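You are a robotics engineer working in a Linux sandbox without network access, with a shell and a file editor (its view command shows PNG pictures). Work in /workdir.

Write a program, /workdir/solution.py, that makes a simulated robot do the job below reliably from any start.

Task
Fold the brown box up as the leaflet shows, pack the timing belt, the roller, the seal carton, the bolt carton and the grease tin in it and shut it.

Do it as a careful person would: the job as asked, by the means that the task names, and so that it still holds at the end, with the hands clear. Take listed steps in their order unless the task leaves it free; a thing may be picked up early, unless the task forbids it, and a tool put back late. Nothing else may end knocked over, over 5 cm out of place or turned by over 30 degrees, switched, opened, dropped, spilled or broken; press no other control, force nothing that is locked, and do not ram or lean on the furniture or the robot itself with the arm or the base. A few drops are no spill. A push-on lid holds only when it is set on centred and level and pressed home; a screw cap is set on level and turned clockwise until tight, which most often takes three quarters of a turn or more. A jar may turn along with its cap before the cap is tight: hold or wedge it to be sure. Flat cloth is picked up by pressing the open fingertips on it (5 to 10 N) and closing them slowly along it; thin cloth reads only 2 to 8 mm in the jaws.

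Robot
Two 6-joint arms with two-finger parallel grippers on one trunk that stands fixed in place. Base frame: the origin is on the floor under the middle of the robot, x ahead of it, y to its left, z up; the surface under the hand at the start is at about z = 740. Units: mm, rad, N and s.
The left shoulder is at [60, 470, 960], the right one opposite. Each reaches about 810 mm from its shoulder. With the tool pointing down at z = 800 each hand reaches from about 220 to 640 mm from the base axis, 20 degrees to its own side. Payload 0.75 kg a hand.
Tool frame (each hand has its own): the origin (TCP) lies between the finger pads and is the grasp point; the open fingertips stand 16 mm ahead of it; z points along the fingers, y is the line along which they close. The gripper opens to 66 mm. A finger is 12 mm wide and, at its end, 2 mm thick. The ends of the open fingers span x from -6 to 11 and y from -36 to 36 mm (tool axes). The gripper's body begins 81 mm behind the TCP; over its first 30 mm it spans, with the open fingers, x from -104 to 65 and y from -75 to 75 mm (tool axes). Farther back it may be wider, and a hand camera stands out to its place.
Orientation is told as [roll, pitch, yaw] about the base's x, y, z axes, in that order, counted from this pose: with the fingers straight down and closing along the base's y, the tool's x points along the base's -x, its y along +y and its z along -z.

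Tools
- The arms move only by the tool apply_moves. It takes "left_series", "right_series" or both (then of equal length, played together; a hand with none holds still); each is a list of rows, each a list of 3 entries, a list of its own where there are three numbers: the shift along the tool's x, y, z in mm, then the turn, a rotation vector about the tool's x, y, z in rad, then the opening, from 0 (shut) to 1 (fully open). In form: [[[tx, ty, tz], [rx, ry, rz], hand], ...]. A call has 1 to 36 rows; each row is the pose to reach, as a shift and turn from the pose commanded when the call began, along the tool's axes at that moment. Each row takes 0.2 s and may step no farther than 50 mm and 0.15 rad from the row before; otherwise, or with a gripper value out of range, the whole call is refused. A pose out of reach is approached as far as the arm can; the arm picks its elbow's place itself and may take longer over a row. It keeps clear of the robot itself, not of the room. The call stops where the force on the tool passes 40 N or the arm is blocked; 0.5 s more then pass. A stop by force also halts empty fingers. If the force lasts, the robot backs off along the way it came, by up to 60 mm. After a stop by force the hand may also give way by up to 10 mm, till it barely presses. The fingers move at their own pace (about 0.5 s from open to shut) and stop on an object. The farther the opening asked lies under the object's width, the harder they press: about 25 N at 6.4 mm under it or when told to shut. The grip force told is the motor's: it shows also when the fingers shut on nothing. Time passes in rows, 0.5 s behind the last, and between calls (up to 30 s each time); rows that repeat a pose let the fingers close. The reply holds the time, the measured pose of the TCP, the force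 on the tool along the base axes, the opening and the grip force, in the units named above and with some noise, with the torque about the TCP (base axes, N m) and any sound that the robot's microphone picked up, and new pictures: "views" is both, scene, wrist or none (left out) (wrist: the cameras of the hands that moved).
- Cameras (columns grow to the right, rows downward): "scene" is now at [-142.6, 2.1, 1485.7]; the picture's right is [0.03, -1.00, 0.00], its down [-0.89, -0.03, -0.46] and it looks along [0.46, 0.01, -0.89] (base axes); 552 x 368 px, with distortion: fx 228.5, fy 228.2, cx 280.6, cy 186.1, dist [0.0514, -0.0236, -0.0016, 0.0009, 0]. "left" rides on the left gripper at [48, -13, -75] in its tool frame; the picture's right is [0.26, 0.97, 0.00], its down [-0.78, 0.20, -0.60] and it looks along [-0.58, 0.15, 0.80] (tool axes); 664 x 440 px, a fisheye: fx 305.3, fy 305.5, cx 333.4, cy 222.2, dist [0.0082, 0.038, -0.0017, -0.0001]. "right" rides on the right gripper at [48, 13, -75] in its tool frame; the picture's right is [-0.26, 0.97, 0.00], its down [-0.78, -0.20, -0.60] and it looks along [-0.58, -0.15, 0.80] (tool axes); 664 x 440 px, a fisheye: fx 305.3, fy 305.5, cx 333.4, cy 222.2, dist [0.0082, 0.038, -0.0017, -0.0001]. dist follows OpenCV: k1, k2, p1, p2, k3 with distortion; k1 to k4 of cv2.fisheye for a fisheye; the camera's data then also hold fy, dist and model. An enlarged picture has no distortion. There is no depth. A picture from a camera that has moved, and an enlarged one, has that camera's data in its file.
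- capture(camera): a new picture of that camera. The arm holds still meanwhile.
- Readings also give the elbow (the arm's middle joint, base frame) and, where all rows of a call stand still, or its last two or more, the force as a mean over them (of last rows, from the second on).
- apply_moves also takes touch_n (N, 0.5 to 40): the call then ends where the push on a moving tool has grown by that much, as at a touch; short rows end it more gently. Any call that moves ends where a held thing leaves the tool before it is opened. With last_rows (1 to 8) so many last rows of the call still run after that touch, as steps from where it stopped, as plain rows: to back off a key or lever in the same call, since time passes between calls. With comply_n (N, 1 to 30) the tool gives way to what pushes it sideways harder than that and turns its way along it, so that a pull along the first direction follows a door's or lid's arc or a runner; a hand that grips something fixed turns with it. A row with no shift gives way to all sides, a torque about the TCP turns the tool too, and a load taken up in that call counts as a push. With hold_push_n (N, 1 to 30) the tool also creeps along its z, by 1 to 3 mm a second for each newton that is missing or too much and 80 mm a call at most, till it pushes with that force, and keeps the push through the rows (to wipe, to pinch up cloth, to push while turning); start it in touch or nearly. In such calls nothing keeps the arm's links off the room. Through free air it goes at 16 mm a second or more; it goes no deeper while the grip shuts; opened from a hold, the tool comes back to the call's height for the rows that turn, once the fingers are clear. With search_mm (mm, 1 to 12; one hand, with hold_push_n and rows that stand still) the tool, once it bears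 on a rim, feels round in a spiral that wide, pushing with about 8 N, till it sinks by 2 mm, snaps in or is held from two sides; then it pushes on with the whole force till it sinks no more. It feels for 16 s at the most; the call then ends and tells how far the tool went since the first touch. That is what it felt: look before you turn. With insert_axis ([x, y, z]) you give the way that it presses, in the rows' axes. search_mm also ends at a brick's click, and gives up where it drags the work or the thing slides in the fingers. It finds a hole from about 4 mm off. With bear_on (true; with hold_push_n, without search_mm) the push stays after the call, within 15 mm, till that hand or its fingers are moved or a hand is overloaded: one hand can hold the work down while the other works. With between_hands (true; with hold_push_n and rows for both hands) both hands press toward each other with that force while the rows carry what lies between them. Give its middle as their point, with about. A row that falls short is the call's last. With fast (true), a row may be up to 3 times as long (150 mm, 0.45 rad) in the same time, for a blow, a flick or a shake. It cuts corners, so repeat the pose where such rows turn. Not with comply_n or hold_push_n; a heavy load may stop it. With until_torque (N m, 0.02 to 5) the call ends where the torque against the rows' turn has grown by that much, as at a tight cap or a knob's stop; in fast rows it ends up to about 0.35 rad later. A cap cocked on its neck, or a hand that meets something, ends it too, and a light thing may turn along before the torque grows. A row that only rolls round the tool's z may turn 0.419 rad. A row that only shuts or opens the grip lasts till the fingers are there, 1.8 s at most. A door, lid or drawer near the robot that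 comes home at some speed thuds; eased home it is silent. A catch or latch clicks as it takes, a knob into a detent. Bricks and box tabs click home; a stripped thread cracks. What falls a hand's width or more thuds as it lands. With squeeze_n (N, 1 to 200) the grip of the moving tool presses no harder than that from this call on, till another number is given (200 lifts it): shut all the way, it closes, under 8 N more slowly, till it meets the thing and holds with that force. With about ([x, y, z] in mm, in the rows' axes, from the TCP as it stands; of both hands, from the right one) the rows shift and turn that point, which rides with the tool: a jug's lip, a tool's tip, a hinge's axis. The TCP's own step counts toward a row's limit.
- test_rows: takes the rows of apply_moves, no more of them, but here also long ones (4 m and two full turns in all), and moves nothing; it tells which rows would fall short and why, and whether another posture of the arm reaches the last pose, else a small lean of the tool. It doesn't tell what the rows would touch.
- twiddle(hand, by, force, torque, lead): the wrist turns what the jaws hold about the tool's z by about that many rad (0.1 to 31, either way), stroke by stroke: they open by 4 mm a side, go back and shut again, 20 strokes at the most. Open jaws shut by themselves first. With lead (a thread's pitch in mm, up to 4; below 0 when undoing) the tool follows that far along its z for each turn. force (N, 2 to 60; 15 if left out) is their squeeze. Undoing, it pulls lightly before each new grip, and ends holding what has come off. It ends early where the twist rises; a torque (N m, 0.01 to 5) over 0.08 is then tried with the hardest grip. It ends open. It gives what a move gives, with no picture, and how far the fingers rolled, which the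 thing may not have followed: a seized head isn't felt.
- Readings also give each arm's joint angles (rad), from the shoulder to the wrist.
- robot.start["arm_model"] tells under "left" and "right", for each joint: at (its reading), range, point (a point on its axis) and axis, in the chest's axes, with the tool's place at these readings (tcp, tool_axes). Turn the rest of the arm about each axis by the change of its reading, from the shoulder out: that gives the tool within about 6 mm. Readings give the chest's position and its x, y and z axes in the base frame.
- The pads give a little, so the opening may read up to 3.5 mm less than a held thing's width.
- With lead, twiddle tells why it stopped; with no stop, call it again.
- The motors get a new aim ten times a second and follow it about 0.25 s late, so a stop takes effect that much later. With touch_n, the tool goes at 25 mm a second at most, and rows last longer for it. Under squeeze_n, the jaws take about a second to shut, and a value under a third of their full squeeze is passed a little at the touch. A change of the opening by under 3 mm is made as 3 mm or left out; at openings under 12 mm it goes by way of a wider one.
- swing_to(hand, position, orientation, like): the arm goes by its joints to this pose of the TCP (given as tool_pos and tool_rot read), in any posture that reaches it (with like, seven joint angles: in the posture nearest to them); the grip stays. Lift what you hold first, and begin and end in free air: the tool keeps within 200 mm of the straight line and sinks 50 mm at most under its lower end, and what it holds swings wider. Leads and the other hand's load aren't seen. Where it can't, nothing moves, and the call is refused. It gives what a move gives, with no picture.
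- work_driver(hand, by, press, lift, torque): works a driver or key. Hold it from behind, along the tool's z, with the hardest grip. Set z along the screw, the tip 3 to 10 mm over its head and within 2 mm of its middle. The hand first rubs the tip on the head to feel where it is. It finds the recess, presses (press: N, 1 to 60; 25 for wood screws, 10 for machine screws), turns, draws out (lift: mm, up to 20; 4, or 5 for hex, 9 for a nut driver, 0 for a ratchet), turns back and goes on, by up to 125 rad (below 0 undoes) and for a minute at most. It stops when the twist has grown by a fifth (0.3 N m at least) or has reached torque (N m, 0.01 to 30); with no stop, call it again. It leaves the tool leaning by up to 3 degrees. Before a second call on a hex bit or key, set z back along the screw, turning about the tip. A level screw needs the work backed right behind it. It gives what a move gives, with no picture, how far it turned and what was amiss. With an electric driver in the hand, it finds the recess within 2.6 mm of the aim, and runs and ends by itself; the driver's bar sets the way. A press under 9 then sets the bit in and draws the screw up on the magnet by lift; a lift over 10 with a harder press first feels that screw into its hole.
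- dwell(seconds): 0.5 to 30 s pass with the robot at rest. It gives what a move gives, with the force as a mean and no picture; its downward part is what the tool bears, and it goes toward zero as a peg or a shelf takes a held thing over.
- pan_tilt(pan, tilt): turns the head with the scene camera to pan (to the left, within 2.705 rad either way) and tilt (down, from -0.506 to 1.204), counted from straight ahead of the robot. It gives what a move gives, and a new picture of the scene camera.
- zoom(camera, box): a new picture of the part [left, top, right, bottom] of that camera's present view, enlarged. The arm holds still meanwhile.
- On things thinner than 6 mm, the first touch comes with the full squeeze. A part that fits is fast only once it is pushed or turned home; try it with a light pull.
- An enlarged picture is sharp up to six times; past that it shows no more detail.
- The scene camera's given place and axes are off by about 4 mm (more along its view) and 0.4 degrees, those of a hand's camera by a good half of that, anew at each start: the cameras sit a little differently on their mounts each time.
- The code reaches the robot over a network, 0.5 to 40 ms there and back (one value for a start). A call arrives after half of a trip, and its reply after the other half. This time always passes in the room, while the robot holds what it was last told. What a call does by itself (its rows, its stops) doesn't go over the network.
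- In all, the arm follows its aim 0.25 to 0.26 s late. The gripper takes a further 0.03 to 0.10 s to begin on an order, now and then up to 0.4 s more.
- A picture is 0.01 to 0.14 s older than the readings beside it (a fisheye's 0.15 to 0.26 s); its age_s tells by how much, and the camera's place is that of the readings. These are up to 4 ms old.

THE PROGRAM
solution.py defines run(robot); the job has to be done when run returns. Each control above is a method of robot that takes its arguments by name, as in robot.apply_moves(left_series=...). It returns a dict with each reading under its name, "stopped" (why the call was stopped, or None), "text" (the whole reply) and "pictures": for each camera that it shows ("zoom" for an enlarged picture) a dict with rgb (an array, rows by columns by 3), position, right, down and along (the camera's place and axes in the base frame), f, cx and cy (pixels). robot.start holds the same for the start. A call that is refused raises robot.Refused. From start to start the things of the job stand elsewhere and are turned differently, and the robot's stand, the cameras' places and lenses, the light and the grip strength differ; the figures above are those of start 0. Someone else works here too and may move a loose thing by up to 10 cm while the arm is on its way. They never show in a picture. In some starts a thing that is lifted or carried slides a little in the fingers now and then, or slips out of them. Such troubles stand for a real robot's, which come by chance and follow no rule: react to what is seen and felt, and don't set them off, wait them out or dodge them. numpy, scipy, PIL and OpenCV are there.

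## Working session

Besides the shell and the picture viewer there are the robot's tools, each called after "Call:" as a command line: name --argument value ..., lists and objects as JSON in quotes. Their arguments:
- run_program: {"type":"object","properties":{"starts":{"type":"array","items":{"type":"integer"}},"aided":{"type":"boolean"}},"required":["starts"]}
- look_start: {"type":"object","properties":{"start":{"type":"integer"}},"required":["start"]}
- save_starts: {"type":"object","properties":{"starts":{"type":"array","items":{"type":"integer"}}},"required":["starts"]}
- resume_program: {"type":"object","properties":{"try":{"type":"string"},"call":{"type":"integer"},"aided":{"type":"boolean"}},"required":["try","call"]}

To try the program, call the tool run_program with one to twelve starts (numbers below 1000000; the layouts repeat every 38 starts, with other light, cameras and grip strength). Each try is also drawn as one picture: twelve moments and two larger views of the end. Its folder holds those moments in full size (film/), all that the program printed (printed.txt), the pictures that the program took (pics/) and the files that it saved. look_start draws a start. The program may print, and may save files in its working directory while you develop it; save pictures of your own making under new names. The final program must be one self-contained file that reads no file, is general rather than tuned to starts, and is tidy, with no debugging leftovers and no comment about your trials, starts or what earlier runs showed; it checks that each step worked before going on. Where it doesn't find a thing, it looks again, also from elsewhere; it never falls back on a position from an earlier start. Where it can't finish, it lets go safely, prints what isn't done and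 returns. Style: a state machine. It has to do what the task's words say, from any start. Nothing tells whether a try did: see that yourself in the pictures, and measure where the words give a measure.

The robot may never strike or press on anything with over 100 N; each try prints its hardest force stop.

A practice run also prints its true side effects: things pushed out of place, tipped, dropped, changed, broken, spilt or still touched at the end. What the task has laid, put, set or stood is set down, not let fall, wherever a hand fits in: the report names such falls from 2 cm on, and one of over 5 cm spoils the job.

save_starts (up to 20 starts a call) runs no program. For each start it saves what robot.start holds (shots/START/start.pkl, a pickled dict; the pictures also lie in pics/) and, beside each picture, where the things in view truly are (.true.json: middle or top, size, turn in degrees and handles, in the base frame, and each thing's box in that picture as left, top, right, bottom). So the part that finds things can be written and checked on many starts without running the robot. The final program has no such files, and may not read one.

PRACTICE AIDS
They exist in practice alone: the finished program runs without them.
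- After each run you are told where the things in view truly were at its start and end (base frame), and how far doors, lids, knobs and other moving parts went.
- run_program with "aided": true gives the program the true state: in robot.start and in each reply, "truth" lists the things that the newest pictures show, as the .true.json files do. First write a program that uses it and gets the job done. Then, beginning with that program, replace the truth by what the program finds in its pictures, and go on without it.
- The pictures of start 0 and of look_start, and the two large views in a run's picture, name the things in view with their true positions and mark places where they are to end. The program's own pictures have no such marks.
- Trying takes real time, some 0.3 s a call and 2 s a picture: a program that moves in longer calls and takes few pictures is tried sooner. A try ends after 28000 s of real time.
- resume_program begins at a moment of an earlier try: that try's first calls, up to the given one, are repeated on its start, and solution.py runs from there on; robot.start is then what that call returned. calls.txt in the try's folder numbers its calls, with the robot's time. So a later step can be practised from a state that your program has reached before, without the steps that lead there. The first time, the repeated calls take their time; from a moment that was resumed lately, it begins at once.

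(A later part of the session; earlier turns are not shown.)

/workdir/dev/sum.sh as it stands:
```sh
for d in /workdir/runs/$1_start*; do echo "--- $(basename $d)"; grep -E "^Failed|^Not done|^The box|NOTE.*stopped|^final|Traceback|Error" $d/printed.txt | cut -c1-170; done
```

Call:
run_program --starts '[175,176,177,178,179,180,181,182,183,184,185,186]'

```text
start 175: the program ran to its end; ended at 2245 s after 1097 calls; force stops 0; side effects: none; picture: runs/166_start175/film.png
truly, at the start (base frame, mm): brown box middle [440.0, 3.0, 741.0], turned 4.0 degrees; timing belt middle [516.0, -339.0, 753.0], turned 76.0 degrees; brown box inside top [440.0, 5.0, 743.0], turned 4.0 degrees; roller middle [605.0, -318.0, 753.0], turned 121.0 degrees; seal carton middle [319.0, 528.0, 751.0], turned 10.0 degrees; bolt carton middle [765.0, 384.0, 752.0], turned 44.0 degrees; grease tin middle [665.0, 448.0, 752.0], turned 56.0 degrees; brown box lid middle [425.0, 229.0, 741.0], turned to 0.0 degrees (shut 90.0, open 0.0); brown box lid flap middle [417.0, 334.0, 741.0], turned to 0.0 degrees (shut 90.0, open 0.0); brown box right lid wing middle [540.0, 240.0, 741.0], turned to 0.0 degrees (shut 90.0, open 0.0); brown box back wall middle [432.0, 118.0, 741.0], turned to -0.0 degrees (shut 90.0, open 0.0); brown box left lid wing middle [309.0, 224.0, 741.0], turned to 0.0 degrees (shut 90.0, open 0.0); brown box left side middle [315.0, -6.0, 741.0], turned to 0.0 degrees (shut 90.0, open 0.0); brown box left front ear middle [323.0, -123.0, 741.0], turned to -0.0 degrees (shut 90.0, open 0.0); brown box right back ear middle [557.0, 127.0, 741.0], turned to 0.0 degrees (shut 90.0, open 0.0); brown box front wall middle [448.0, -113.0, 741.0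], turned to -0.0 degrees (shut 90.0, open 0.0)
truly, at the end (base frame, mm): brown box middle [380.0, -21.0, 741.0], turned 0.0 degrees; brown box inside top [380.0, -19.0, 743.0], turned 0.0 degrees; roller middle [445.0, -49.0, 756.0], turned 116.0 degrees; grease tin middle [441.0, 16.0, 755.0], turned 83.0 degrees; vice jaw middle [283.0, -680.0, 950.0], slid to -0.0 (shut 0.0, open 80.0); vice screw bar middle [208.0, -680.0, 926.0], turned to -0.0 degrees (shut 0.0, open 200.0)
truly, parts that move: brown box lid turns from 90 (shut) to 0 (open) degrees: 0 at the start, -0.3 to 93 on the way, 93 at the end; brown box lid flap turns from 90 (shut) to 0 (open) degrees: 0 at the start, 0 to 109.9 on the way, 86.6 at the end; brown box right lid wing turns from 90 (shut) to 0 (open) degrees: 0 at the start, 0 to 162.5 on the way, 88.4 at the end; brown box back wall turns from 90 (shut) to 0 (open) degrees: -0 at the start, -0.2 to 90.5 on the way, 87.4 at the end; brown box left lid wing turns from 90 (shut) to 0 (open) degrees: 0 at the start, 0 to 159.1 on the way, 87.8 at the end; brown box left side turns from 90 (shut) to 0 (open) degrees: 0 at the start, 0 to 159.2 on the way, 89.7 at the end; brown box left front ear turns from 90 (shut) to 0 (open) degrees: -0 at the start, -72.1 to 148.5 on the way, 89.6 at the end; brown box right back ear turns from 90 (shut) to 0 (open) degrees: 0 at the start, -75.8 to 159.5 on the way, 89.4 at the end
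Failed to pack the roller: the roller is not in the fingers.
The box is folded, packed and shut.

start 176: the program ran to its end; ended at 1860 s after 979 calls; force stops 1, the hardest at 40 N; side effects: none; picture: runs/166_start176/film.png
truly, at the start (base frame, mm): brown box middle [309.0, -85.0, 741.0], turned -23.0 degrees; timing belt middle [425.0, -370.0, 753.0], turned 26.0 degrees; brown box inside top [310.0, -83.0, 743.0], turned -23.0 degrees; roller middle [393.0, -485.0, 753.0], turned -64.0 degrees; seal carton middle [313.0, 342.0, 751.0], turned 4.0 degrees; bolt carton middle [484.0, 385.0, 752.0], turned 175.0 degrees; grease tin middle [623.0, 253.0, 752.0], turned -175.0 degrees; brown box right front ear middle [379.0, -242.0, 741.0], turned to -0.0 degrees (shut 90.0, open 0.0); brown box right side middle [425.0, -134.0, 741.0], turned to 0.0 degrees (shut 90.0, open 0.0); brown box lid middle [397.0, 124.0, 741.0], turned to 0.0 degrees (shut 90.0, open 0.0); brown box front wall middle [264.0, -191.0, 741.0], turned to -0.0 degrees (shut 90.0, open 0.0); brown box wall top middle [253.0, -217.0, 741.0], turned to -0.0 degrees (shut 90.0, open 0.0); brown box back wall middle [354.0, 22.0, 741.0], turned to -0.0 degrees (shut 90.0, open 0.0); brown box left lid wing middle [292.0, 172.0, 741.0], turned to 0.0 degrees (shut 90.0, open 0.0); brown box inner wall middle [243.0, -241.0, 741.0], turned to 0.0 degrees (shut 90.0, open 0.0); brown box left back ear middle [239.0, 70.0, 741.0], turned to 0.0 degrees (shut 90.0, open 0.0)
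truly, at the end (base frame, mm): brown box middle [378.0, -23.0, 741.0], turned -1.0 degrees; timing belt middle [323.0, -10.0, 756.0], turned 91.0 degrees; brown box inside top [378.0, -22.0, 743.0], turned -1.0 degrees; roller middle [443.0, -51.0, 756.0], turned 116.0 degrees; seal carton middle [382.0, 12.0, 754.0], turned 0.0 degrees; bolt carton middle [381.0, -56.0, 755.0], turned -91.0 degrees; grease tin middle [443.0, 14.0, 755.0], turned -116.0 degrees; vice jaw middle [183.0, -780.0, 950.0], slid to -0.0 (shut 0.0, open 80.0); vice screw bar middle [108.0, -780.0, 926.0], turned to -0.0 degrees (shut 0.0, open 200.0); scrap tray middle [425.0, 710.0, 753.0], turned -90.0 degrees
truly, parts that move: brown box right front ear turns from 90 (shut) to 0 (open) degrees: -0 at the start, -75.8 to 146.1 on the way, 89.6 at the end; brown box right side turns from 90 (shut) to 0 (open) degrees: 0 at the start, 0 to 160.1 on the way, 89.6 at the end; brown box lid turns from 90 (shut) to 0 (open) degrees: 0 at the start, -0.9 to 92.8 on the way, 92.8 at the end; brown box front wall turns from 90 (shut) to 0 (open) degrees: -0 at the start, -0.2 to 90.6 on the way, 89.4 at the end; brown box wall top turns from 90 (shut) to 0 (open) degrees: -0 at the start, -0.1 to 98.6 on the way, 93.2 at the end; brown box back wall turns from 90 (shut) to 0 (open) degrees: -0 at the start, -0.2 to 90.5 on the way, 87.3 at the end; brown box left lid wing turns from 90 (shut) to 0 (open) degrees: 0 at the start, 0 to 158.5 on the way, 89.3 at the end; brown box inner wall turns from 90 (shut) to 0 (open) degrees: 0 at the start, -0.3 to 109.6 on the way, 85.9 at the end
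Failed to lock the front wall: a move was stopped: stopped in row 5 (left hand): the force on the tool passed its limit at 40 N (the readings are from after the stop); the commanded pose is now the measured one.
The box is folded, packed and shut.

start 177: the program ran to its end; ended at 1829 s after 968 calls; force stops 0; side effects: none; picture: runs/166_start177/film.png
truly, at the start (base frame, mm): brown box middle [374.0, -213.0, 741.0], turned -7.0 degrees; timing belt middle [560.0, -484.0, 753.0], turned -148.0 degrees; brown box inside top [374.0, -211.0, 743.0], turned -7.0 degrees; roller middle [357.0, -438.0, 753.0], turned -145.0 degrees; seal carton middle [600.0, 130.0, 751.0], turned -18.0 degrees; bolt carton middle [431.0, 269.0, 752.0], turned 15.0 degrees; grease tin middle [294.0, 265.0, 752.0], turned -24.0 degrees; brown box left lid wing middle [286.0, 29.0, 741.0], turned to 0.0 degrees (shut 90.0, open 0.0); brown box lid middle [400.0, 12.0, 741.0], turned to 0.0 degrees (shut 90.0, open 0.0); brown box lid flap middle [413.0, 117.0, 741.0], turned to 0.0 degrees (shut 90.0, open 0.0); brown box front wall middle [361.0, -328.0, 741.0], turned to -0.0 degrees (shut 90.0, open 0.0); brown box left back ear middle [263.0, -84.0, 741.0], turned to 0.0 degrees (shut 90.0, open 0.0); brown box back wall middle [388.0, -98.0, 741.0], turned to -0.0 degrees (shut 90.0, open 0.0); brown box left side middle [249.0, -198.0, 741.0], turned to 0.0 degrees (shut 90.0, open 0.0); brown box wall top middle [357.0, -355.0, 741.0], turned to -0.0 degrees (shut 90.0, open 0.0); brown box left front ear middle [236.0, -315.0, 741.0], turned to -0.0 degrees (shut 90.0, open 0.0)
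truly, at the end (base frame, mm): brown box middle [371.0, -10.0, 741.0], turned 1.0 degrees; brown box inside top [371.0, -8.0, 743.0], turned 1.0 degrees; grease tin middle [433.0, 30.0, 755.0], turned -54.0 degrees; scrap tray middle [475.0, 610.0, 753.0], turned -90.0 degrees; vice jaw middle [233.0, -880.0, 950.0], slid to -0.0 (shut 0.0, open 80.0); vice screw bar middle [158.0, -880.0, 926.0], turned to -0.0 degrees (shut 0.0, open 200.0)
truly, parts that move: brown box left lid wing turns from 90 (shut) to 0 (open) degrees: 0 at the start, 0 to 164.9 on the way, 90.1 at the end; brown box lid turns from 90 (shut) to 0 (open) degrees: 0 at the start, -0.4 to 92.9 on the way, 92.9 at the end; brown box lid flap turns from 90 (shut) to 0 (open) degrees: 0 at the start, 0 to 110.1 on the way, 86.7 at the end; brown box front wall turns from 90 (shut) to 0 (open) degrees: -0 at the start, -0.2 to 90.5 on the way, 89.4 at the end; brown box left back ear turns from 90 (shut) to 0 (open) degrees: 0 at the start, -69.6 to 156.9 on the way, 89.4 at the end; brown box back wall turns from 90 (shut) to 0 (open) degrees: -0 at the start, -0.2 to 90.5 on the way, 87.4 at the end; brown box left side turns from 90 (shut) to 0 (open) degrees: 0 at the start, 0 to 158.1 on the way, 89.6 at the end; brown box wall top turns from 90 (shut) to 0 (open) degrees: -0 at the start, -0 to 97.1 on the way, 93.7 at the end
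Failed to raise the far side: a part slipped out of the fingers.
Failed to raise the near side: a part slipped out of the fingers.
Failed to pack the timing belt: a part slipped out of the fingers.
Failed to pack the grease tin: the grease tin is not where it was.
The box is folded, packed and shut.

start 178: the program ran to its end; ended at 1642 s after 875 calls; force stops 1, the hardest at 40 N; side effects: none; picture: runs/166_start178/film.png
truly, at the start (base frame, mm): brown box middle [321.0, -64.0, 741.0], turned 20.0 degrees; timing belt middle [577.0, -356.0, 753.0], turned 16.0 degrees; brown box inside top [321.0, -62.0, 743.0], turned 20.0 degrees; roller middle [377.0, -410.0, 753.0], turned 27.0 degrees; seal carton middle [520.0, 386.0, 751.0], turned -82.0 degrees; bolt carton middle [410.0, 319.0, 752.0], turned -171.0 degrees; grease tin middle [310.0, 393.0, 752.0], turned 83.0 degrees; brown box right lid wing middle [350.0, 191.0, 741.0], turned to 0.0 degrees (shut 90.0, open 0.0); brown box lid middle [243.0, 148.0, 741.0], turned to -0.0 degrees (shut 90.0, open 0.0); brown box right back ear middle [399.0, 87.0, 741.0], turned to 0.0 degrees (shut 90.0, open 0.0); brown box lid flap middle [206.0, 248.0, 741.0], turned to 0.0 degrees (shut 90.0, open 0.0); brown box back wall middle [281.0, 45.0, 741.0], turned to -0.0 degrees (shut 90.0, open 0.0); brown box left side middle [203.0, -108.0, 741.0], turned to 0.0 degrees (shut 90.0, open 0.0); brown box front wall middle [361.0, -173.0, 741.0], turned to -0.0 degrees (shut 90.0, open 0.0); brown box left back ear middle [164.0, 1.0, 741.0], turned to 0.0 degrees (shut 90.0, open 0.0); brown box left front ear middle [244.0, -218.0, 741.0], turned to -0.0 degrees (shut 90.0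, open 0.0)
truly, at the end (base frame, mm): brown box middle [376.0, -29.0, 741.0], turned -2.0 degrees; brown box inside top [377.0, -27.0, 743.0], turned -2.0 degrees; grease tin middle [439.0, 9.0, 755.0], turned -100.0 degrees; vice jaw middle [183.0, -780.0, 950.0], slid to -0.0 (shut 0.0, open 80.0); vice screw bar middle [108.0, -780.0, 926.0], turned to -0.0 degrees (shut 0.0, open 200.0); scrap tray middle [425.0, 710.0, 753.0], turned -90.0 degrees
truly, parts that move: brown box right lid wing turns from 90 (shut) to 0 (open) degrees: 0 at the start, 0 to 163.5 on the way, 87.8 at the end; brown box lid turns from 90 (shut) to 0 (open) degrees: -0 at the start, -0.3 to 92.7 on the way, 92.7 at the end; brown box right back ear turns from 90 (shut) to 0 (open) degrees: 0 at the start, -78.7 to 156.7 on the way, 89.4 at the end; brown box lid flap turns from 90 (shut) to 0 (open) degrees: 0 at the start, 0 to 109.7 on the way, 86.8 at the end; brown box back wall turns from 90 (shut) to 0 (open) degrees: -0 at the start, -0.2 to 90.5 on the way, 87.3 at the end; brown box left side turns from 90 (shut) to 0 (open) degrees: 0 at the start, 0 to 158.4 on the way, 89.7 at the end; brown box front wall turns from 90 (shut) to 0 (open) degrees: -0 at the start, -0.2 to 90.6 on the way, 89.4 at the end; brown box left back ear turns from 90 (shut) to 0 (open) degrees: 0 at the start, -69.6 to 156.2 on the way, 90 at the end
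Failed to raise the far side: a move was stopped: stopped in row 23 (left hand): the force on the tool passed its limit at 40 N (the readings are from after the stop); the commanded pose is now the measured one.
The box is folded, packed and shut.

start 179: the program ran to its end; ended at 1820 s after 959 calls; force stops 1, the hardest at 40 N; side effects: none; picture: runs/166_start179/film.png
truly, at the start (base frame, mm): brown box middle [476.0, -119.0, 741.0], turned 9.0 degrees; timing belt middle [748.0, -345.0, 753.0], turned 158.0 degrees; brown box inside top [476.0, -117.0, 743.0], turned 9.0 degrees; roller middle [459.0, -399.0, 753.0], turned -120.0 degrees; seal carton middle [610.0, 334.0, 751.0], turned 52.0 degrees; bolt carton middle [494.0, 454.0, 752.0], turned 177.0 degrees; grease tin middle [309.0, 256.0, 752.0], turned -16.0 degrees; brown box left side middle [352.0, -138.0, 741.0], turned to 0.0 degrees (shut 90.0, open 0.0); brown box left lid wing middle [328.0, 91.0, 741.0], turned to 0.0 degrees (shut 90.0, open 0.0); brown box left front ear middle [370.0, -254.0, 741.0], turned to -0.0 degrees (shut 90.0, open 0.0); brown box left back ear middle [335.0, -24.0, 741.0], turned to 0.0 degrees (shut 90.0, open 0.0); brown box lid flap middle [427.0, 210.0, 741.0], turned to 0.0 degrees (shut 90.0, open 0.0); brown box lid middle [443.0, 105.0, 741.0], turned to 0.0 degrees (shut 90.0, open 0.0); brown box front wall middle [494.0, -233.0, 741.0], turned to -0.0 degrees (shut 90.0, open 0.0); brown box back wall middle [459.0, -5.0, 741.0], turned to -0.0 degrees (shut 90.0, open 0.0); brown box wall top middle [498.0, -261.0, 741.0], turned to -0.0 degrees (shut 90.0, open 0.0)
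truly, at the end (base frame, mm): brown box middle [383.0, -26.0, 741.0], turned -1.0 degrees; brown box inside top [383.0, -25.0, 743.0], turned -1.0 degrees; grease tin middle [446.0, 9.0, 755.0], turned 160.0 degrees; vice jaw middle [283.0, -780.0, 950.0], slid to -0.0 (shut 0.0, open 80.0); vice screw bar middle [208.0, -780.0, 926.0], turned to -0.0 degrees (shut 0.0, open 200.0); scrap tray middle [525.0, 710.0, 753.0], turned -90.0 degrees
truly, parts that move: brown box left side turns from 90 (shut) to 0 (open) degrees: 0 at the start, 0 to 159.9 on the way, 89.5 at the end; brown box left lid wing turns from 90 (shut) to 0 (open) degrees: 0 at the start, 0 to 157.9 on the way, 89.4 at the end; brown box left front ear turns from 90 (shut) to 0 (open) degrees: -0 at the start, -75.2 to 158.1 on the way, 89.6 at the end; brown box left back ear turns from 90 (shut) to 0 (open) degrees: 0 at the start, -75.2 to 158.9 on the way, 89.4 at the end; brown box lid flap turns from 90 (shut) to 0 (open) degrees: 0 at the start, 0 to 111.1 on the way, 86.9 at the end; brown box lid turns from 90 (shut) to 0 (open) degrees: 0 at the start, -0.4 to 92.6 on the way, 92.6 at the end; brown box front wall turns from 90 (shut) to 0 (open) degrees: -0 at the start, -0.2 to 90.6 on the way, 89.4 at the end; brown box back wall turns from 90 (shut) to 0 (open) degrees: -0 at the start, -0.2 to 90.5 on the way, 87.4 at the end
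Failed to raise the far side: the grease tin is not in the fingers.
Failed to raise the far side: a move was stopped: stopped in row 11 (left hand): the force on the tool passed its limit at 40 N (the readings are from after the stop); the commanded pose is now the measured one.
The box is folded, packed and shut.

start 180: the program ran to its end; ended at 1878 s after 990 calls; force stops 1, the hardest at 40 N; side effects: none; picture: runs/166_start180/film.png
truly, at the start (base frame, mm): brown box middle [425.0, -70.0, 741.0], turned 9.0 degrees; timing belt middle [369.0, -468.0, 753.0], turned -127.0 degrees; brown box inside top [425.0, -68.0, 743.0], turned 9.0 degrees; roller middle [286.0, -343.0, 753.0], turned 166.0 degrees; seal carton middle [301.0, 333.0, 751.0], turned 172.0 degrees; bolt carton middle [540.0, 248.0, 752.0], turned -73.0 degrees; grease tin middle [691.0, 218.0, 752.0], turned -120.0 degrees; brown box front wall middle [442.0, -184.0, 741.0], turned to -0.0 degrees (shut 90.0, open 0.0); brown box left front ear middle [319.0, -205.0, 741.0], turned to -0.0 degrees (shut 90.0, open 0.0); brown box wall top middle [447.0, -211.0, 741.0], turned to -0.0 degrees (shut 90.0, open 0.0); brown box left side middle [301.0, -89.0, 741.0], turned to 0.0 degrees (shut 90.0, open 0.0); brown box inner wall middle [451.0, -238.0, 741.0], turned to 0.0 degrees (shut 90.0, open 0.0); brown box right front ear middle [567.0, -167.0, 741.0], turned to -0.0 degrees (shut 90.0, open 0.0); brown box right side middle [549.0, -51.0, 741.0], turned to 0.0 degrees (shut 90.0, open 0.0); brown box back wall middle [407.0, 45.0, 741.0], turned to -0.0 degrees (shut 90.0, open 0.0); brown box left back ear middle [283.0, 25.0, 741.0], turned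 to 0.0 degrees (shut 90.0, open 0.0)
truly, at the end (base frame, mm): brown box middle [373.0, -23.0, 741.0], turned -1.0 degrees; brown box inside top [374.0, -22.0, 743.0], turned -1.0 degrees; grease tin middle [437.0, 15.0, 755.0], turned -91.0 degrees; vice jaw middle [233.0, -830.0, 950.0], slid to -0.0 (shut 0.0, open 80.0); vice screw bar middle [158.0, -830.0, 926.0], turned to -0.0 degrees (shut 0.0, open 200.0); scrap tray middle [475.0, 660.0, 753.0], turned -90.0 degrees
truly, parts that move: brown box front wall turns from 90 (shut) to 0 (open) degrees: -0 at the start, -0.2 to 90.6 on the way, 89.4 at the end; brown box left front ear turns from 90 (shut) to 0 (open) degrees: -0 at the start, -70 to 148.7 on the way, 89.6 at the end; brown box wall top turns from 90 (shut) to 0 (open) degrees: -0 at the start, -0.1 to 97.5 on the way, 94.2 at the end; brown box left side turns from 90 (shut) to 0 (open) degrees: 0 at the start, 0 to 158.7 on the way, 89.7 at the end; brown box inner wall turns from 90 (shut) to 0 (open) degrees: 0 at the start, 0 to 109.1 on the way, 85 at the end; brown box right front ear turns from 90 (shut) to 0 (open) degrees: -0 at the start, -75.8 to 144.9 on the way, 89.6 at the end; brown box right side turns from 90 (shut) to 0 (open) degrees: 0 at the start, 0 to 160.1 on the way, 89.7 at the end; brown box back wall turns from 90 (shut) to 0 (open) degrees: -0 at the start, -0.2 to 90.5 on the way, 87.4 at the end
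Failed to raise the far side: a move was stopped: stopped in row 2 (right hand): the force on the tool passed its limit at 40 N (the readings are from after the stop); the commanded pose is now the measured one.
The box is folded, packed and shut.

start 181: the program ran to its end; ended at 1730 s after 923 calls; force stops 0; side effects: none; picture: runs/166_start181/film.png
truly, at the start (base frame, mm): brown box middle [395.0, -95.0, 741.0], turned -3.0 degrees; timing belt middle [596.0, -369.0, 753.0], turned 148.0 degrees; brown box inside top [395.0, -93.0, 743.0], turned -3.0 degrees; roller middle [399.0, -370.0, 753.0], turned 14.0 degrees; seal carton middle [590.0, 354.0, 751.0], turned -133.0 degrees; bolt carton middle [317.0, 371.0, 752.0], turned 151.0 degrees; grease tin middle [624.0, 256.0, 752.0], turned 129.0 degrees; brown box front wall middle [389.0, -211.0, 741.0], turned to -0.0 degrees (shut 90.0, open 0.0); brown box wall top middle [388.0, -238.0, 741.0], turned to -0.0 degrees (shut 90.0, open 0.0); brown box inner wall middle [387.0, -265.0, 741.0], turned to 0.0 degrees (shut 90.0, open 0.0); brown box left front ear middle [264.0, -206.0, 741.0], turned to -0.0 degrees (shut 90.0, open 0.0); brown box right front ear middle [515.0, -218.0, 741.0], turned to -0.0 degrees (shut 90.0, open 0.0); brown box left side middle [269.0, -89.0, 741.0], turned to 0.0 degrees (shut 90.0, open 0.0); brown box right side middle [520.0, -101.0, 741.0], turned to 0.0 degrees (shut 90.0, open 0.0); scrap tray middle [525.0, 710.0, 753.0], turned -90.0 degrees; brown box back wall middle [400.0, 21.0, 741.0], turned to -0.0 degrees (shut 90.0, open 0.0)
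truly, at the end (base frame, mm): brown box middle [387.0, -19.0, 741.0], turned 1.0 degrees; brown box inside top [387.0, -18.0, 743.0], turned 1.0 degrees; grease tin middle [448.0, 22.0, 755.0], turned 9.0 degrees; vice jaw middle [283.0, -780.0, 950.0], slid to -0.0 (shut 0.0, open 80.0); vice screw bar middle [208.0, -780.0, 926.0], turned to -0.0 degrees (shut 0.0, open 200.0); scrap tray middle [525.0, 710.0, 753.0], turned -90.0 degrees
truly, parts that move: brown box front wall turns from 90 (shut) to 0 (open) degrees: -0 at the start, -0.2 to 90.6 on the way, 89.4 at the end; brown box wall top turns from 90 (shut) to 0 (open) degrees: -0 at the start, -0.1 to 97.4 on the way, 93.9 at the end; brown box inner wall turns from 90 (shut) to 0 (open) degrees: 0 at the start, 0 to 109.7 on the way, 85.2 at the end; brown box left front ear turns from 90 (shut) to 0 (open) degrees: -0 at the start, -74.1 to 146.3 on the way, 89.6 at the end; brown box right front ear turns from 90 (shut) to 0 (open) degrees: -0 at the start, -77.5 to 147 on the way, 89.6 at the end; brown box left side turns from 90 (shut) to 0 (open) degrees: 0 at the start, 0 to 159.6 on the way, 89.7 at the end; brown box right side turns from 90 (shut) to 0 (open) degrees: 0 at the start, 0 to 160.7 on the way, 89.7 at the end; brown box back wall turns from 90 (shut) to 0 (open) degrees: -0 at the start, -0.2 to 90.5 on the way, 87.3 at the end
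The box is folded, packed and shut.

start 182: the program ran to its end; ended at 1794 s after 940 calls; force stops 0; side effects: none; picture: runs/166_start182/film.png
truly, at the start (base frame, mm): brown box middle [337.0, -106.0, 741.0], turned -10.0 degrees; timing belt middle [652.0, -430.0, 753.0], turned -155.0 degrees; brown box inside top [337.0, -104.0, 743.0], turned -10.0 degrees; roller middle [357.0, -468.0, 753.0], turned 38.0 degrees; seal carton middle [357.0, 333.0, 751.0], turned 170.0 degrees; bolt carton middle [453.0, 356.0, 752.0], turned -92.0 degrees; grease tin middle [528.0, 246.0, 752.0], turned -17.0 degrees; brown box lid middle [374.0, 118.0, 741.0], turned to 0.0 degrees (shut 90.0, open 0.0); brown box left lid wing middle [261.0, 140.0, 741.0], turned to 0.0 degrees (shut 90.0, open 0.0); brown box front wall middle [318.0, -220.0, 741.0], turned to -0.0 degrees (shut 90.0, open 0.0); brown box back wall middle [356.0, 9.0, 741.0], turned to -0.0 degrees (shut 90.0, open 0.0); brown box wall top middle [313.0, -247.0, 741.0], turned to -0.0 degrees (shut 90.0, open 0.0); brown box left back ear middle [232.0, 29.0, 741.0], turned to 0.0 degrees (shut 90.0, open 0.0); brown box lid flap middle [392.0, 222.0, 741.0], turned to 0.0 degrees (shut 90.0, open 0.0); brown box inner wall middle [309.0, -273.0, 741.0], turned to 0.0 degrees (shut 90.0, open 0.0); brown box left side middle [213.0, -85.0, 741.0], turned to 0.0 degrees (shut 90.0, open 0.0)
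truly, at the end (base frame, mm): brown box middle [379.0, -16.0, 741.0], turned 1.0 degrees; brown box inside top [379.0, -15.0, 743.0], turned 1.0 degrees; grease tin middle [441.0, 24.0, 755.0], turned 76.0 degrees; vice jaw middle [183.0, -830.0, 950.0], slid to -0.0 (shut 0.0, open 80.0); scrap tray middle [425.0, 660.0, 753.0], turned -90.0 degrees
truly, parts that move: brown box lid turns from 90 (shut) to 0 (open) degrees: 0 at the start, -0.3 to 92.8 on the way, 92.8 at the end; brown box left lid wing turns from 90 (shut) to 0 (open) degrees: 0 at the start, 0 to 160.4 on the way, 88.9 at the end; brown box front wall turns from 90 (shut) to 0 (open) degrees: -0 at the start, -0.2 to 90.6 on the way, 89.4 at the end; brown box back wall turns from 90 (shut) to 0 (open) degrees: -0 at the start, -0.2 to 90.5 on the way, 87.3 at the end; brown box wall top turns from 90 (shut) to 0 (open) degrees: -0 at the start, -0 to 97.9 on the way, 92.9 at the end; brown box left back ear turns from 90 (shut) to 0 (open) degrees: 0 at the start, -65 to 155.5 on the way, 89.4 at the end; brown box lid flap turns from 90 (shut) to 0 (open) degrees: 0 at the start, 0 to 110.7 on the way, 86.8 at the end; brown box inner wall turns from 90 (shut) to 0 (open) degrees: 0 at the start, -0.3 to 109.7 on the way, 86.3 at the end
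Failed to pack the seal carton: the seal carton is not in the fingers.
The box is folded, packed and shut.

start 183: the program ran to its end; ended at 1742 s after 919 calls; force stops 0; side effects: none; picture: runs/166_start183/film.png
truly, at the start (base frame, mm): brown box middle [403.0, -238.0, 741.0], turned 21.0 degrees; timing belt middle [629.0, -506.0, 753.0], turned 154.0 degrees; brown box inside top [402.0, -236.0, 743.0], turned 21.0 degrees; roller middle [390.0, -529.0, 753.0], turned 55.0 degrees; seal carton middle [318.0, 240.0, 751.0], turned -83.0 degrees; bolt carton middle [442.0, 252.0, 752.0], turned -106.0 degrees; grease tin middle [580.0, 241.0, 752.0], turned 78.0 degrees; brown box left side middle [286.0, -284.0, 741.0], turned to 0.0 degrees (shut 90.0, open 0.0); brown box front wall middle [445.0, -346.0, 741.0], turned to -0.0 degrees (shut 90.0, open 0.0); brown box left front ear middle [329.0, -393.0, 741.0], turned to -0.0 degrees (shut 90.0, open 0.0); brown box wall top middle [455.0, -371.0, 741.0], turned to -0.0 degrees (shut 90.0, open 0.0); brown box inner wall middle [465.0, -396.0, 741.0], turned to 0.0 degrees (shut 90.0, open 0.0); brown box back wall middle [361.0, -130.0, 741.0], turned to -0.0 degrees (shut 90.0, open 0.0); brown box left back ear middle [244.0, -176.0, 741.0], turned to 0.0 degrees (shut 90.0, open 0.0); brown box right side middle [520.0, -192.0, 741.0], turned to 0.0 degrees (shut 90.0, open 0.0); brown box right front ear middle [563.0, -301.0, 741.0], turned to -0.0 degrees (shut 90.0, open 0.0)
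truly, at the end (base frame, mm): brown box middle [377.0, -23.0, 741.0], turned 0.0 degrees; brown box inside top [377.0, -22.0, 743.0], turned 0.0 degrees; grease tin middle [438.0, 14.0, 755.0], turned -11.0 degrees; scrap tray middle [475.0, 610.0, 753.0], turned -90.0 degrees; vice jaw middle [233.0, -880.0, 950.0], slid to -0.0 (shut 0.0, open 80.0); vice screw bar middle [158.0, -880.0, 926.0], turned to -0.0 degrees (shut 0.0, open 200.0)
truly, parts that move: brown box left side turns from 90 (shut) to 0 (open) degrees: 0 at the start, 0 to 158.5 on the way, 89.7 at the end; brown box front wall turns from 90 (shut) to 0 (open) degrees: -0 at the start, -0.2 to 90.6 on the way, 89.4 at the end; brown box left front ear turns from 90 (shut) to 0 (open) degrees: -0 at the start, -69.9 to 147.5 on the way, 89.6 at the end; brown box wall top turns from 90 (shut) to 0 (open) degrees: -0 at the start, -0.1 to 97.5 on the way, 93.9 at the end; brown box inner wall turns from 90 (shut) to 0 (open) degrees: 0 at the start, 0 to 110.2 on the way, 85.3 at the end; brown box back wall turns from 90 (shut) to 0 (open) degrees: -0 at the start, -0.2 to 90.5 on the way, 87.3 at the end; brown box left back ear turns from 90 (shut) to 0 (open) degrees: 0 at the start, -69.8 to 158.7 on the way, 89.4 at the end; brown box right side turns from 90 (shut) to 0 (open) degrees: 0 at the start, 0 to 160.6 on the way, 89.7 at the end
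The box is folded, packed and shut.

start 184: the program ran to its end; ended at 1810 s after 965 calls; force stops 0; side effects: none; picture: runs/166_start184/film.png
truly, at the start (base frame, mm): brown box middle [368.0, -45.0, 741.0], turned -21.0 degrees; timing belt middle [647.0, -354.0, 753.0], turned -2.0 degrees; brown box inside top [369.0, -43.0, 743.0], turned -21.0 degrees; roller middle [304.0, -388.0, 753.0], turned 107.0 degrees; seal carton middle [298.0, 279.0, 751.0], turned -37.0 degrees; bolt carton middle [529.0, 315.0, 752.0], turned -114.0 degrees; grease tin middle [668.0, 396.0, 752.0], turned 122.0 degrees; brown box left lid wing middle [340.0, 211.0, 741.0], turned to 0.0 degrees (shut 90.0, open 0.0); brown box lid middle [448.0, 167.0, 741.0], turned to 0.0 degrees (shut 90.0, open 0.0); brown box left back ear middle [291.0, 107.0, 741.0], turned to 0.0 degrees (shut 90.0, open 0.0); brown box lid flap middle [485.0, 266.0, 741.0], turned to 0.0 degrees (shut 90.0, open 0.0); brown box back wall middle [409.0, 64.0, 741.0], turned to -0.0 degrees (shut 90.0, open 0.0); brown box left front ear middle [210.0, -111.0, 741.0], turned to -0.0 degrees (shut 90.0, open 0.0); brown box front wall middle [328.0, -153.0, 741.0], turned to -0.0 degrees (shut 90.0, open 0.0); brown box wall top middle [318.0, -179.0, 741.0], turned to -0.0 degrees (shut 90.0, open 0.0); brown box right lid wing middle [557.0, 130.0, 741.0], turned to 0.0 degrees (shut 90.0, open 0.0)
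truly, at the end (base frame, mm): brown box middle [382.0, -18.0, 741.0], turned -1.0 degrees; brown box inside top [382.0, -16.0, 743.0], turned -1.0 degrees; roller middle [446.0, -47.0, 756.0], turned -75.0 degrees; bolt carton middle [385.0, -49.0, 755.0], turned 89.0 degrees; grease tin middle [446.0, 20.0, 755.0], turned 150.0 degrees; vice jaw middle [233.0, -780.0, 950.0], slid to -0.0 (shut 0.0, open 80.0); vice screw bar middle [158.0, -780.0, 926.0], turned to -0.0 degrees (shut 0.0, open 200.0); scrap tray middle [475.0, 710.0, 753.0], turned -90.0 degrees
truly, parts that move: brown box left lid wing turns from 90 (shut) to 0 (open) degrees: 0 at the start, 0 to 161.2 on the way, 89.7 at the end; brown box lid turns from 90 (shut) to 0 (open) degrees: 0 at the start, -0.4 to 92.8 on the way, 92.8 at the end; brown box left back ear turns from 90 (shut) to 0 (open) degrees: 0 at the start, -68.6 to 154.4 on the way, 89.4 at the end; brown box lid flap turns from 90 (shut) to 0 (open) degrees: 0 at the start, 0 to 109.9 on the way, 86.7 at the end; brown box back wall turns from 90 (shut) to 0 (open) degrees: -0 at the start, -0.2 to 90.5 on the way, 87.4 at the end; brown box left front ear turns from 90 (shut) to 0 (open) degrees: -0 at the start, -68.6 to 146.4 on the way, 89.6 at the end; brown box front wall turns from 90 (shut) to 0 (open) degrees: -0 at the start, -0.2 to 90.8 on the way, 89.4 at the end; brown box wall top turns from 90 (shut) to 0 (open) degrees: -0 at the start, -0 to 98.6 on the way, 93.4 at the end
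Failed to raise the far side: a part slipped out of the fingers.
The box is folded, packed and shut.

start 185: the program ran to its end; ended at 1821 s after 953 calls; force stops 0; side effects: none; picture: runs/166_start185/film.png
truly, at the start (base frame, mm): brown box middle [456.0, -119.0, 741.0], turned 6.0 degrees; timing belt middle [594.0, -461.0, 753.0], turned -40.0 degrees; brown box inside top [456.0, -118.0, 743.0], turned 6.0 degrees; roller middle [454.0, -393.0, 753.0], turned 85.0 degrees; seal carton middle [388.0, 310.0, 751.0], turned -29.0 degrees; bolt carton middle [667.0, 303.0, 752.0], turned 132.0 degrees; grease tin middle [565.0, 278.0, 752.0], turned -6.0 degrees; brown box left side middle [331.0, -133.0, 741.0], turned to 0.0 degrees (shut 90.0, open 0.0); brown box left back ear middle [319.0, -18.0, 741.0], turned to 0.0 degrees (shut 90.0, open 0.0); brown box left front ear middle [344.0, -250.0, 741.0], turned to -0.0 degrees (shut 90.0, open 0.0); brown box back wall middle [444.0, -4.0, 741.0], turned to -0.0 degrees (shut 90.0, open 0.0); brown box front wall middle [469.0, -235.0, 741.0], turned to -0.0 degrees (shut 90.0, open 0.0); brown box wall top middle [472.0, -262.0, 741.0], turned to -0.0 degrees (shut 90.0, open 0.0); brown box inner wall middle [474.0, -288.0, 741.0], turned to 0.0 degrees (shut 90.0, open 0.0); brown box left lid wing middle [317.0, 96.0, 741.0], turned to 0.0 degrees (shut 90.0, open 0.0); scrap tray middle [525.0, 710.0, 753.0], turned -90.0 degrees
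truly, at the end (base frame, mm): brown box middle [378.0, -28.0, 741.0], turned -1.0 degrees; brown box inside top [378.0, -26.0, 743.0], turned -1.0 degrees; grease tin middle [440.0, 8.0, 755.0], turned 112.0 degrees; vice jaw middle [283.0, -780.0, 950.0], slid to -0.0 (shut 0.0, open 80.0); vice screw bar middle [208.0, -780.0, 926.0], turned to -0.0 degrees (shut 0.0, open 200.0); scrap tray middle [525.0, 710.0, 753.0], turned -90.0 degrees
truly, parts that move: brown box left side turns from 90 (shut) to 0 (open) degrees: 0 at the start, 0 to 158.8 on the way, 89.7 at the end; brown box left back ear turns from 90 (shut) to 0 (open) degrees: 0 at the start, -70.9 to 159 on the way, 89.4 at the end; brown box left front ear turns from 90 (shut) to 0 (open) degrees: -0 at the start, -71 to 144 on the way, 89.6 at the end; brown box back wall turns from 90 (shut) to 0 (open) degrees: -0 at the start, -0.2 to 90.5 on the way, 87.3 at the end; brown box front wall turns from 90 (shut) to 0 (open) degrees: -0 at the start, -0.2 to 90.7 on the way, 89.4 at the end; brown box wall top turns from 90 (shut) to 0 (open) degrees: -0 at the start, -0 to 97.5 on the way, 93.9 at the end; brown box inner wall turns from 90 (shut) to 0 (open) degrees: 0 at the start, 0 to 110 on the way, 85.2 at the end; brown box left lid wing turns from 90 (shut) to 0 (open) degrees: 0 at the start, 0 to 159.8 on the way, 89.5 at the end
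The box is folded, packed and shut.

start 186: the program ran to its end; ended at 1791 s after 947 calls; force stops 0; side effects: none; picture: runs/166_start186/film.png
truly, at the start (base frame, mm): brown box middle [359.0, -121.0, 741.0], turned -2.0 degrees; timing belt middle [369.0, -389.0, 753.0], turned -27.0 degrees; brown box inside top [359.0, -120.0, 743.0], turned -2.0 degrees; roller middle [496.0, -434.0, 753.0], turned -68.0 degrees; seal carton middle [379.0, 318.0, 751.0], turned 59.0 degrees; bolt carton middle [387.0, 405.0, 752.0], turned -93.0 degrees; grease tin middle [514.0, 232.0, 752.0], turned 19.0 degrees; brown box front wall middle [355.0, -237.0, 741.0], turned to -0.0 degrees (shut 90.0, open 0.0); brown box lid middle [368.0, 105.0, 741.0], turned to 0.0 degrees (shut 90.0, open 0.0); brown box wall top middle [354.0, -264.0, 741.0], turned to -0.0 degrees (shut 90.0, open 0.0); brown box left lid wing middle [252.0, 112.0, 741.0], turned to 0.0 degrees (shut 90.0, open 0.0); brown box inner wall middle [353.0, -291.0, 741.0], turned to 0.0 degrees (shut 90.0, open 0.0); brown box lid flap middle [372.0, 211.0, 741.0], turned to 0.0 degrees (shut 90.0, open 0.0); brown box right side middle [485.0, -126.0, 741.0], turned to 0.0 degrees (shut 90.0, open 0.0); brown box right front ear middle [480.0, -243.0, 741.0], turned to -0.0 degrees (shut 90.0, open 0.0); brown box back wall middle [364.0, -6.0, 741.0], turned to -0.0 degrees (shut 90.0, open 0.0)
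truly, at the end (base frame, mm): brown box middle [378.0, -26.0, 741.0], turned 0.0 degrees; brown box inside top [378.0, -24.0, 743.0], turned 0.0 degrees; grease tin middle [441.0, 13.0, 755.0], turned 108.0 degrees; vice jaw middle [183.0, -780.0, 950.0], slid to -0.0 (shut 0.0, open 80.0); vice screw bar middle [108.0, -780.0, 926.0], turned to -0.0 degrees (shut 0.0, open 200.0); scrap tray middle [425.0, 710.0, 753.0], turned -90.0 degrees
truly, parts that move: brown box front wall turns from 90 (shut) to 0 (open) degrees: -0 at the start, -0.2 to 90.5 on the way, 89.4 at the end; brown box lid turns from 90 (shut) to 0 (open) degrees: 0 at the start, -0.3 to 92.6 on the way, 92.6 at the end; brown box wall top turns from 90 (shut) to 0 (open) degrees: -0 at the start, -0 to 96.8 on the way, 93 at the end; brown box left lid wing turns from 90 (shut) to 0 (open) degrees: 0 at the start, 0 to 160.1 on the way, 89.8 at the end; brown box inner wall turns from 90 (shut) to 0 (open) degrees: 0 at the start, 0 to 109.5 on the way, 86.1 at the end; brown box lid flap turns from 90 (shut) to 0 (open) degrees: 0 at the start, 0 to 106.3 on the way, 86.9 at the end; brown box right side turns from 90 (shut) to 0 (open) degrees: 0 at the start, 0 to 160.5 on the way, 89.6 at the end; brown box right front ear turns from 90 (shut) to 0 (open) degrees: -0 at the start, -77 to 146.1 on the way, 89.6 at the end
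The box is folded, packed and shut.
```

```bash
cd /workdir && python3 dev/sheet2.py 166; python3 dev/sheet2.py 163; cat dev/sheet2.py; sh dev/sum.sh 166
```

```text
import sys, glob, re
from PIL import Image, ImageDraw
run = sys.argv[1]
dirs = sorted(glob.glob(f'runs/{run}_start*'), key=lambda d: int(d.split('start')[1]))
W, H = 330, 250
sheet = Image.new('RGB', (4 * W, ((len(dirs) + 1) // 2) * H))
for n, d in enumerate(dirs):
    z = sorted(glob.glob(d + '/pics/*_zoom.png'), key=lambda p: int(re.search(r'(\d+)_zoom', p).group(1)))
    for k, p in enumerate((z[-5], z[-1])):
        im = Image.open(p).convert('RGB'); w, h = im.size
        im = im.crop((int(w * .2), int(h * .12), int(w * .92), int(h * .9))).resize((W, H))
        ImageDraw.Draw(im).text((4, 4), d.split('/')[1] + ' ' + p.split('/')[-1], fill=(255, 255, 0))
        sheet.paste(im, (((n % 2) * 2 + k) * W, (n // 2) * H))
sheet.save(f'dev/sheet_{run}.png')
--- 166_start175
Failed to pack the roller: the roller is not in the fingers.
The box is folded, packed and shut.
--- 166_start176
Failed to lock the front wall: a move was stopped: stopped in row 5 (left hand): the force on the tool passed its limit at 40 N (the readings are from after the stop); th
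The box is folded, packed and shut.
--- 166_start177
Failed to raise the far side: a part slipped out of the fingers.
Failed to raise the near side: a part slipped out of the fingers.
Failed to pack the timing belt: a part slipped out of the fingers.
Failed to pack the grease tin: the grease tin is not where it was.
The box is folded, packed and shut.
--- 166_start178
Failed to raise the far side: a move was stopped: stopped in row 23 (left hand): the force on the tool passed its limit at 40 N (the readings are from after the stop); th
The box is folded, packed and shut.
--- 166_start179
Failed to raise the far side: the grease tin is not in the fingers.
Failed to raise the far side: a move was stopped: stopped in row 11 (left hand): the force on the tool passed its limit at 40 N (the readings are from after the stop); th
The box is folded, packed and shut.
--- 166_start180
Failed to raise the far side: a move was stopped: stopped in row 2 (right hand): the force on the tool passed its limit at 40 N (the readings are from after the stop); th
The box is folded, packed and shut.
--- 166_start181
The box is folded, packed and shut.
--- 166_start182
Failed to pack the seal carton: the seal carton is not in the fingers.
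The box is folded, packed and shut.
--- 166_start183
The box is folded, packed and shut.
--- 166_start184
Failed to raise the far side: a part slipped out of the fingers.
The box is folded, packed and shut.
--- 166_start185
The box is folded, packed and shut.
--- 166_start186
The box is folded, packed and shut.
```

View /workdir/dev/sheet_166.png

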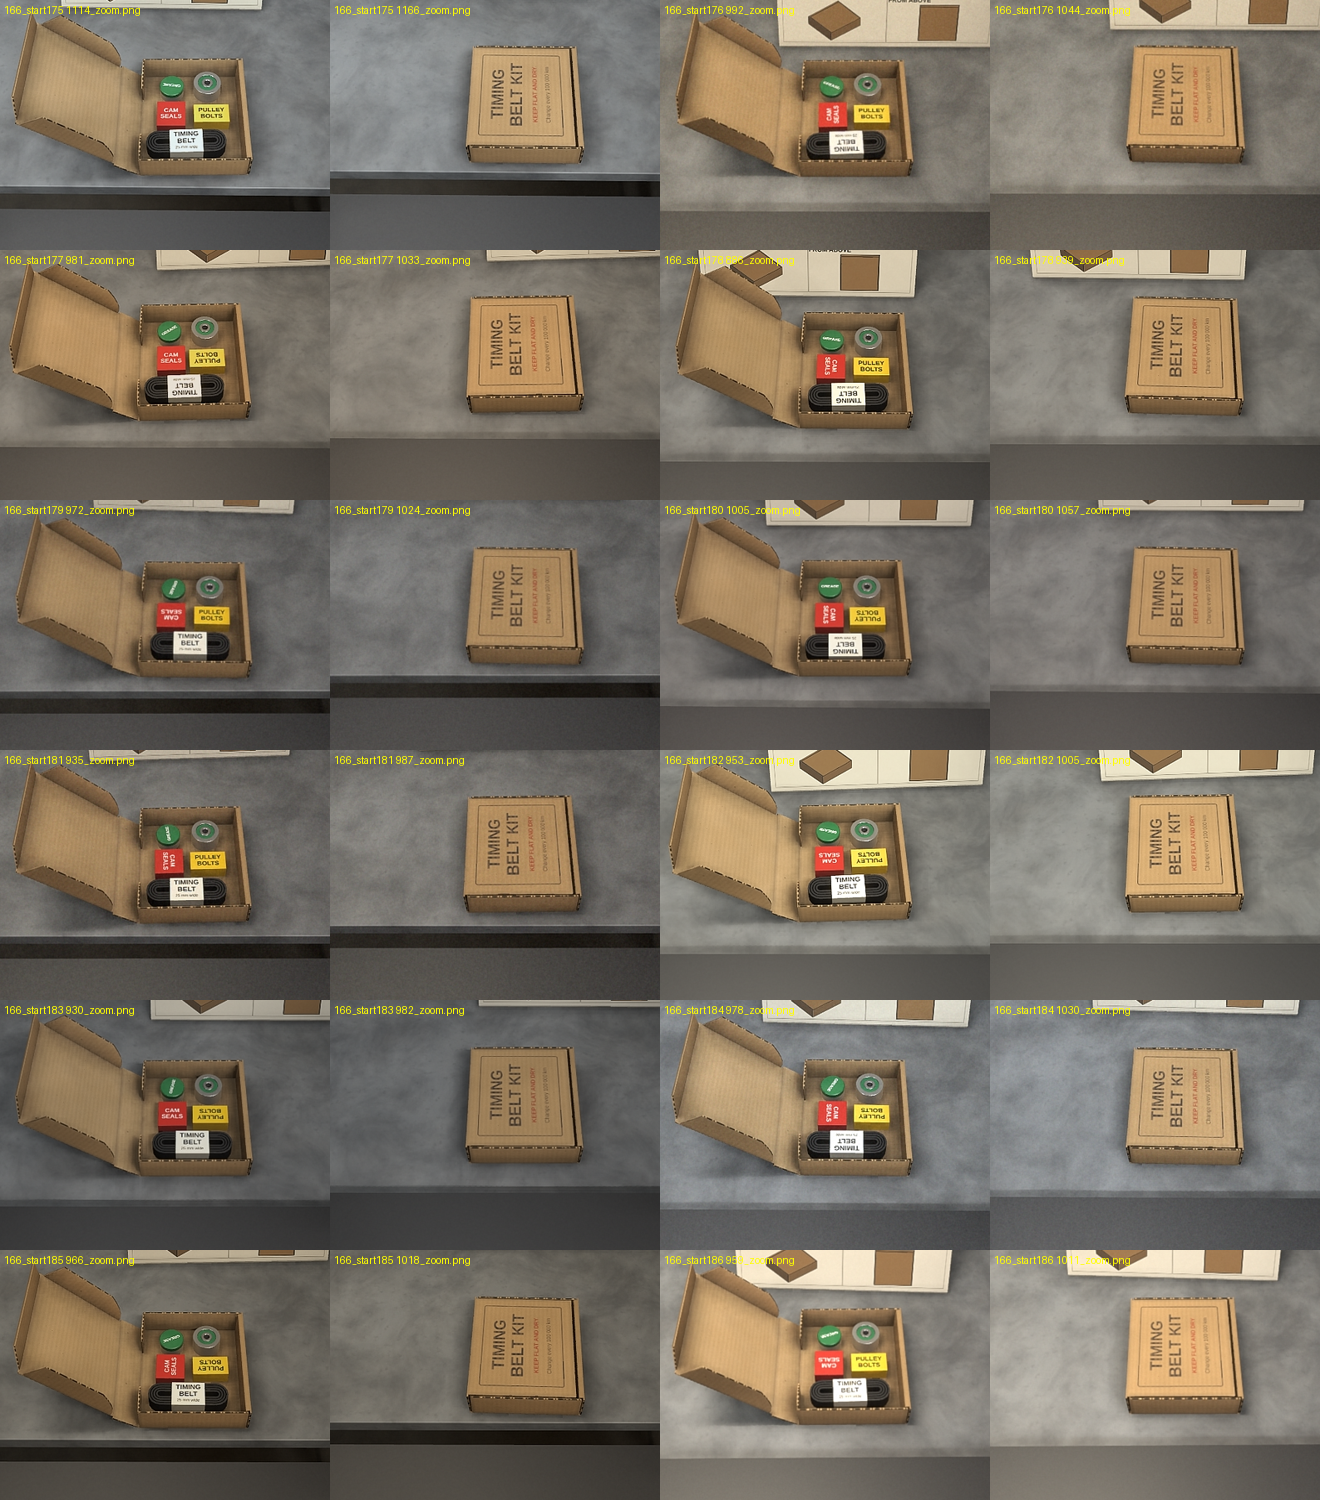

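```bash
cd /workdir && for s in 176 178 179 180; do echo "=== $s"; grep -n -i "stop" runs/166_start$s/calls.txt | cut -c1-260 | head -20; done; head -5 runs/166_start178/calls.txt | cut -c1-300
```

```text
=== 176
=== 178
=== 179
=== 180
1 0.8 s swing_to
2 4.5 s apply_moves
3 5.2 s swing_to
4 10.2 s apply_moves
5 11.2 s pan_tilt
```

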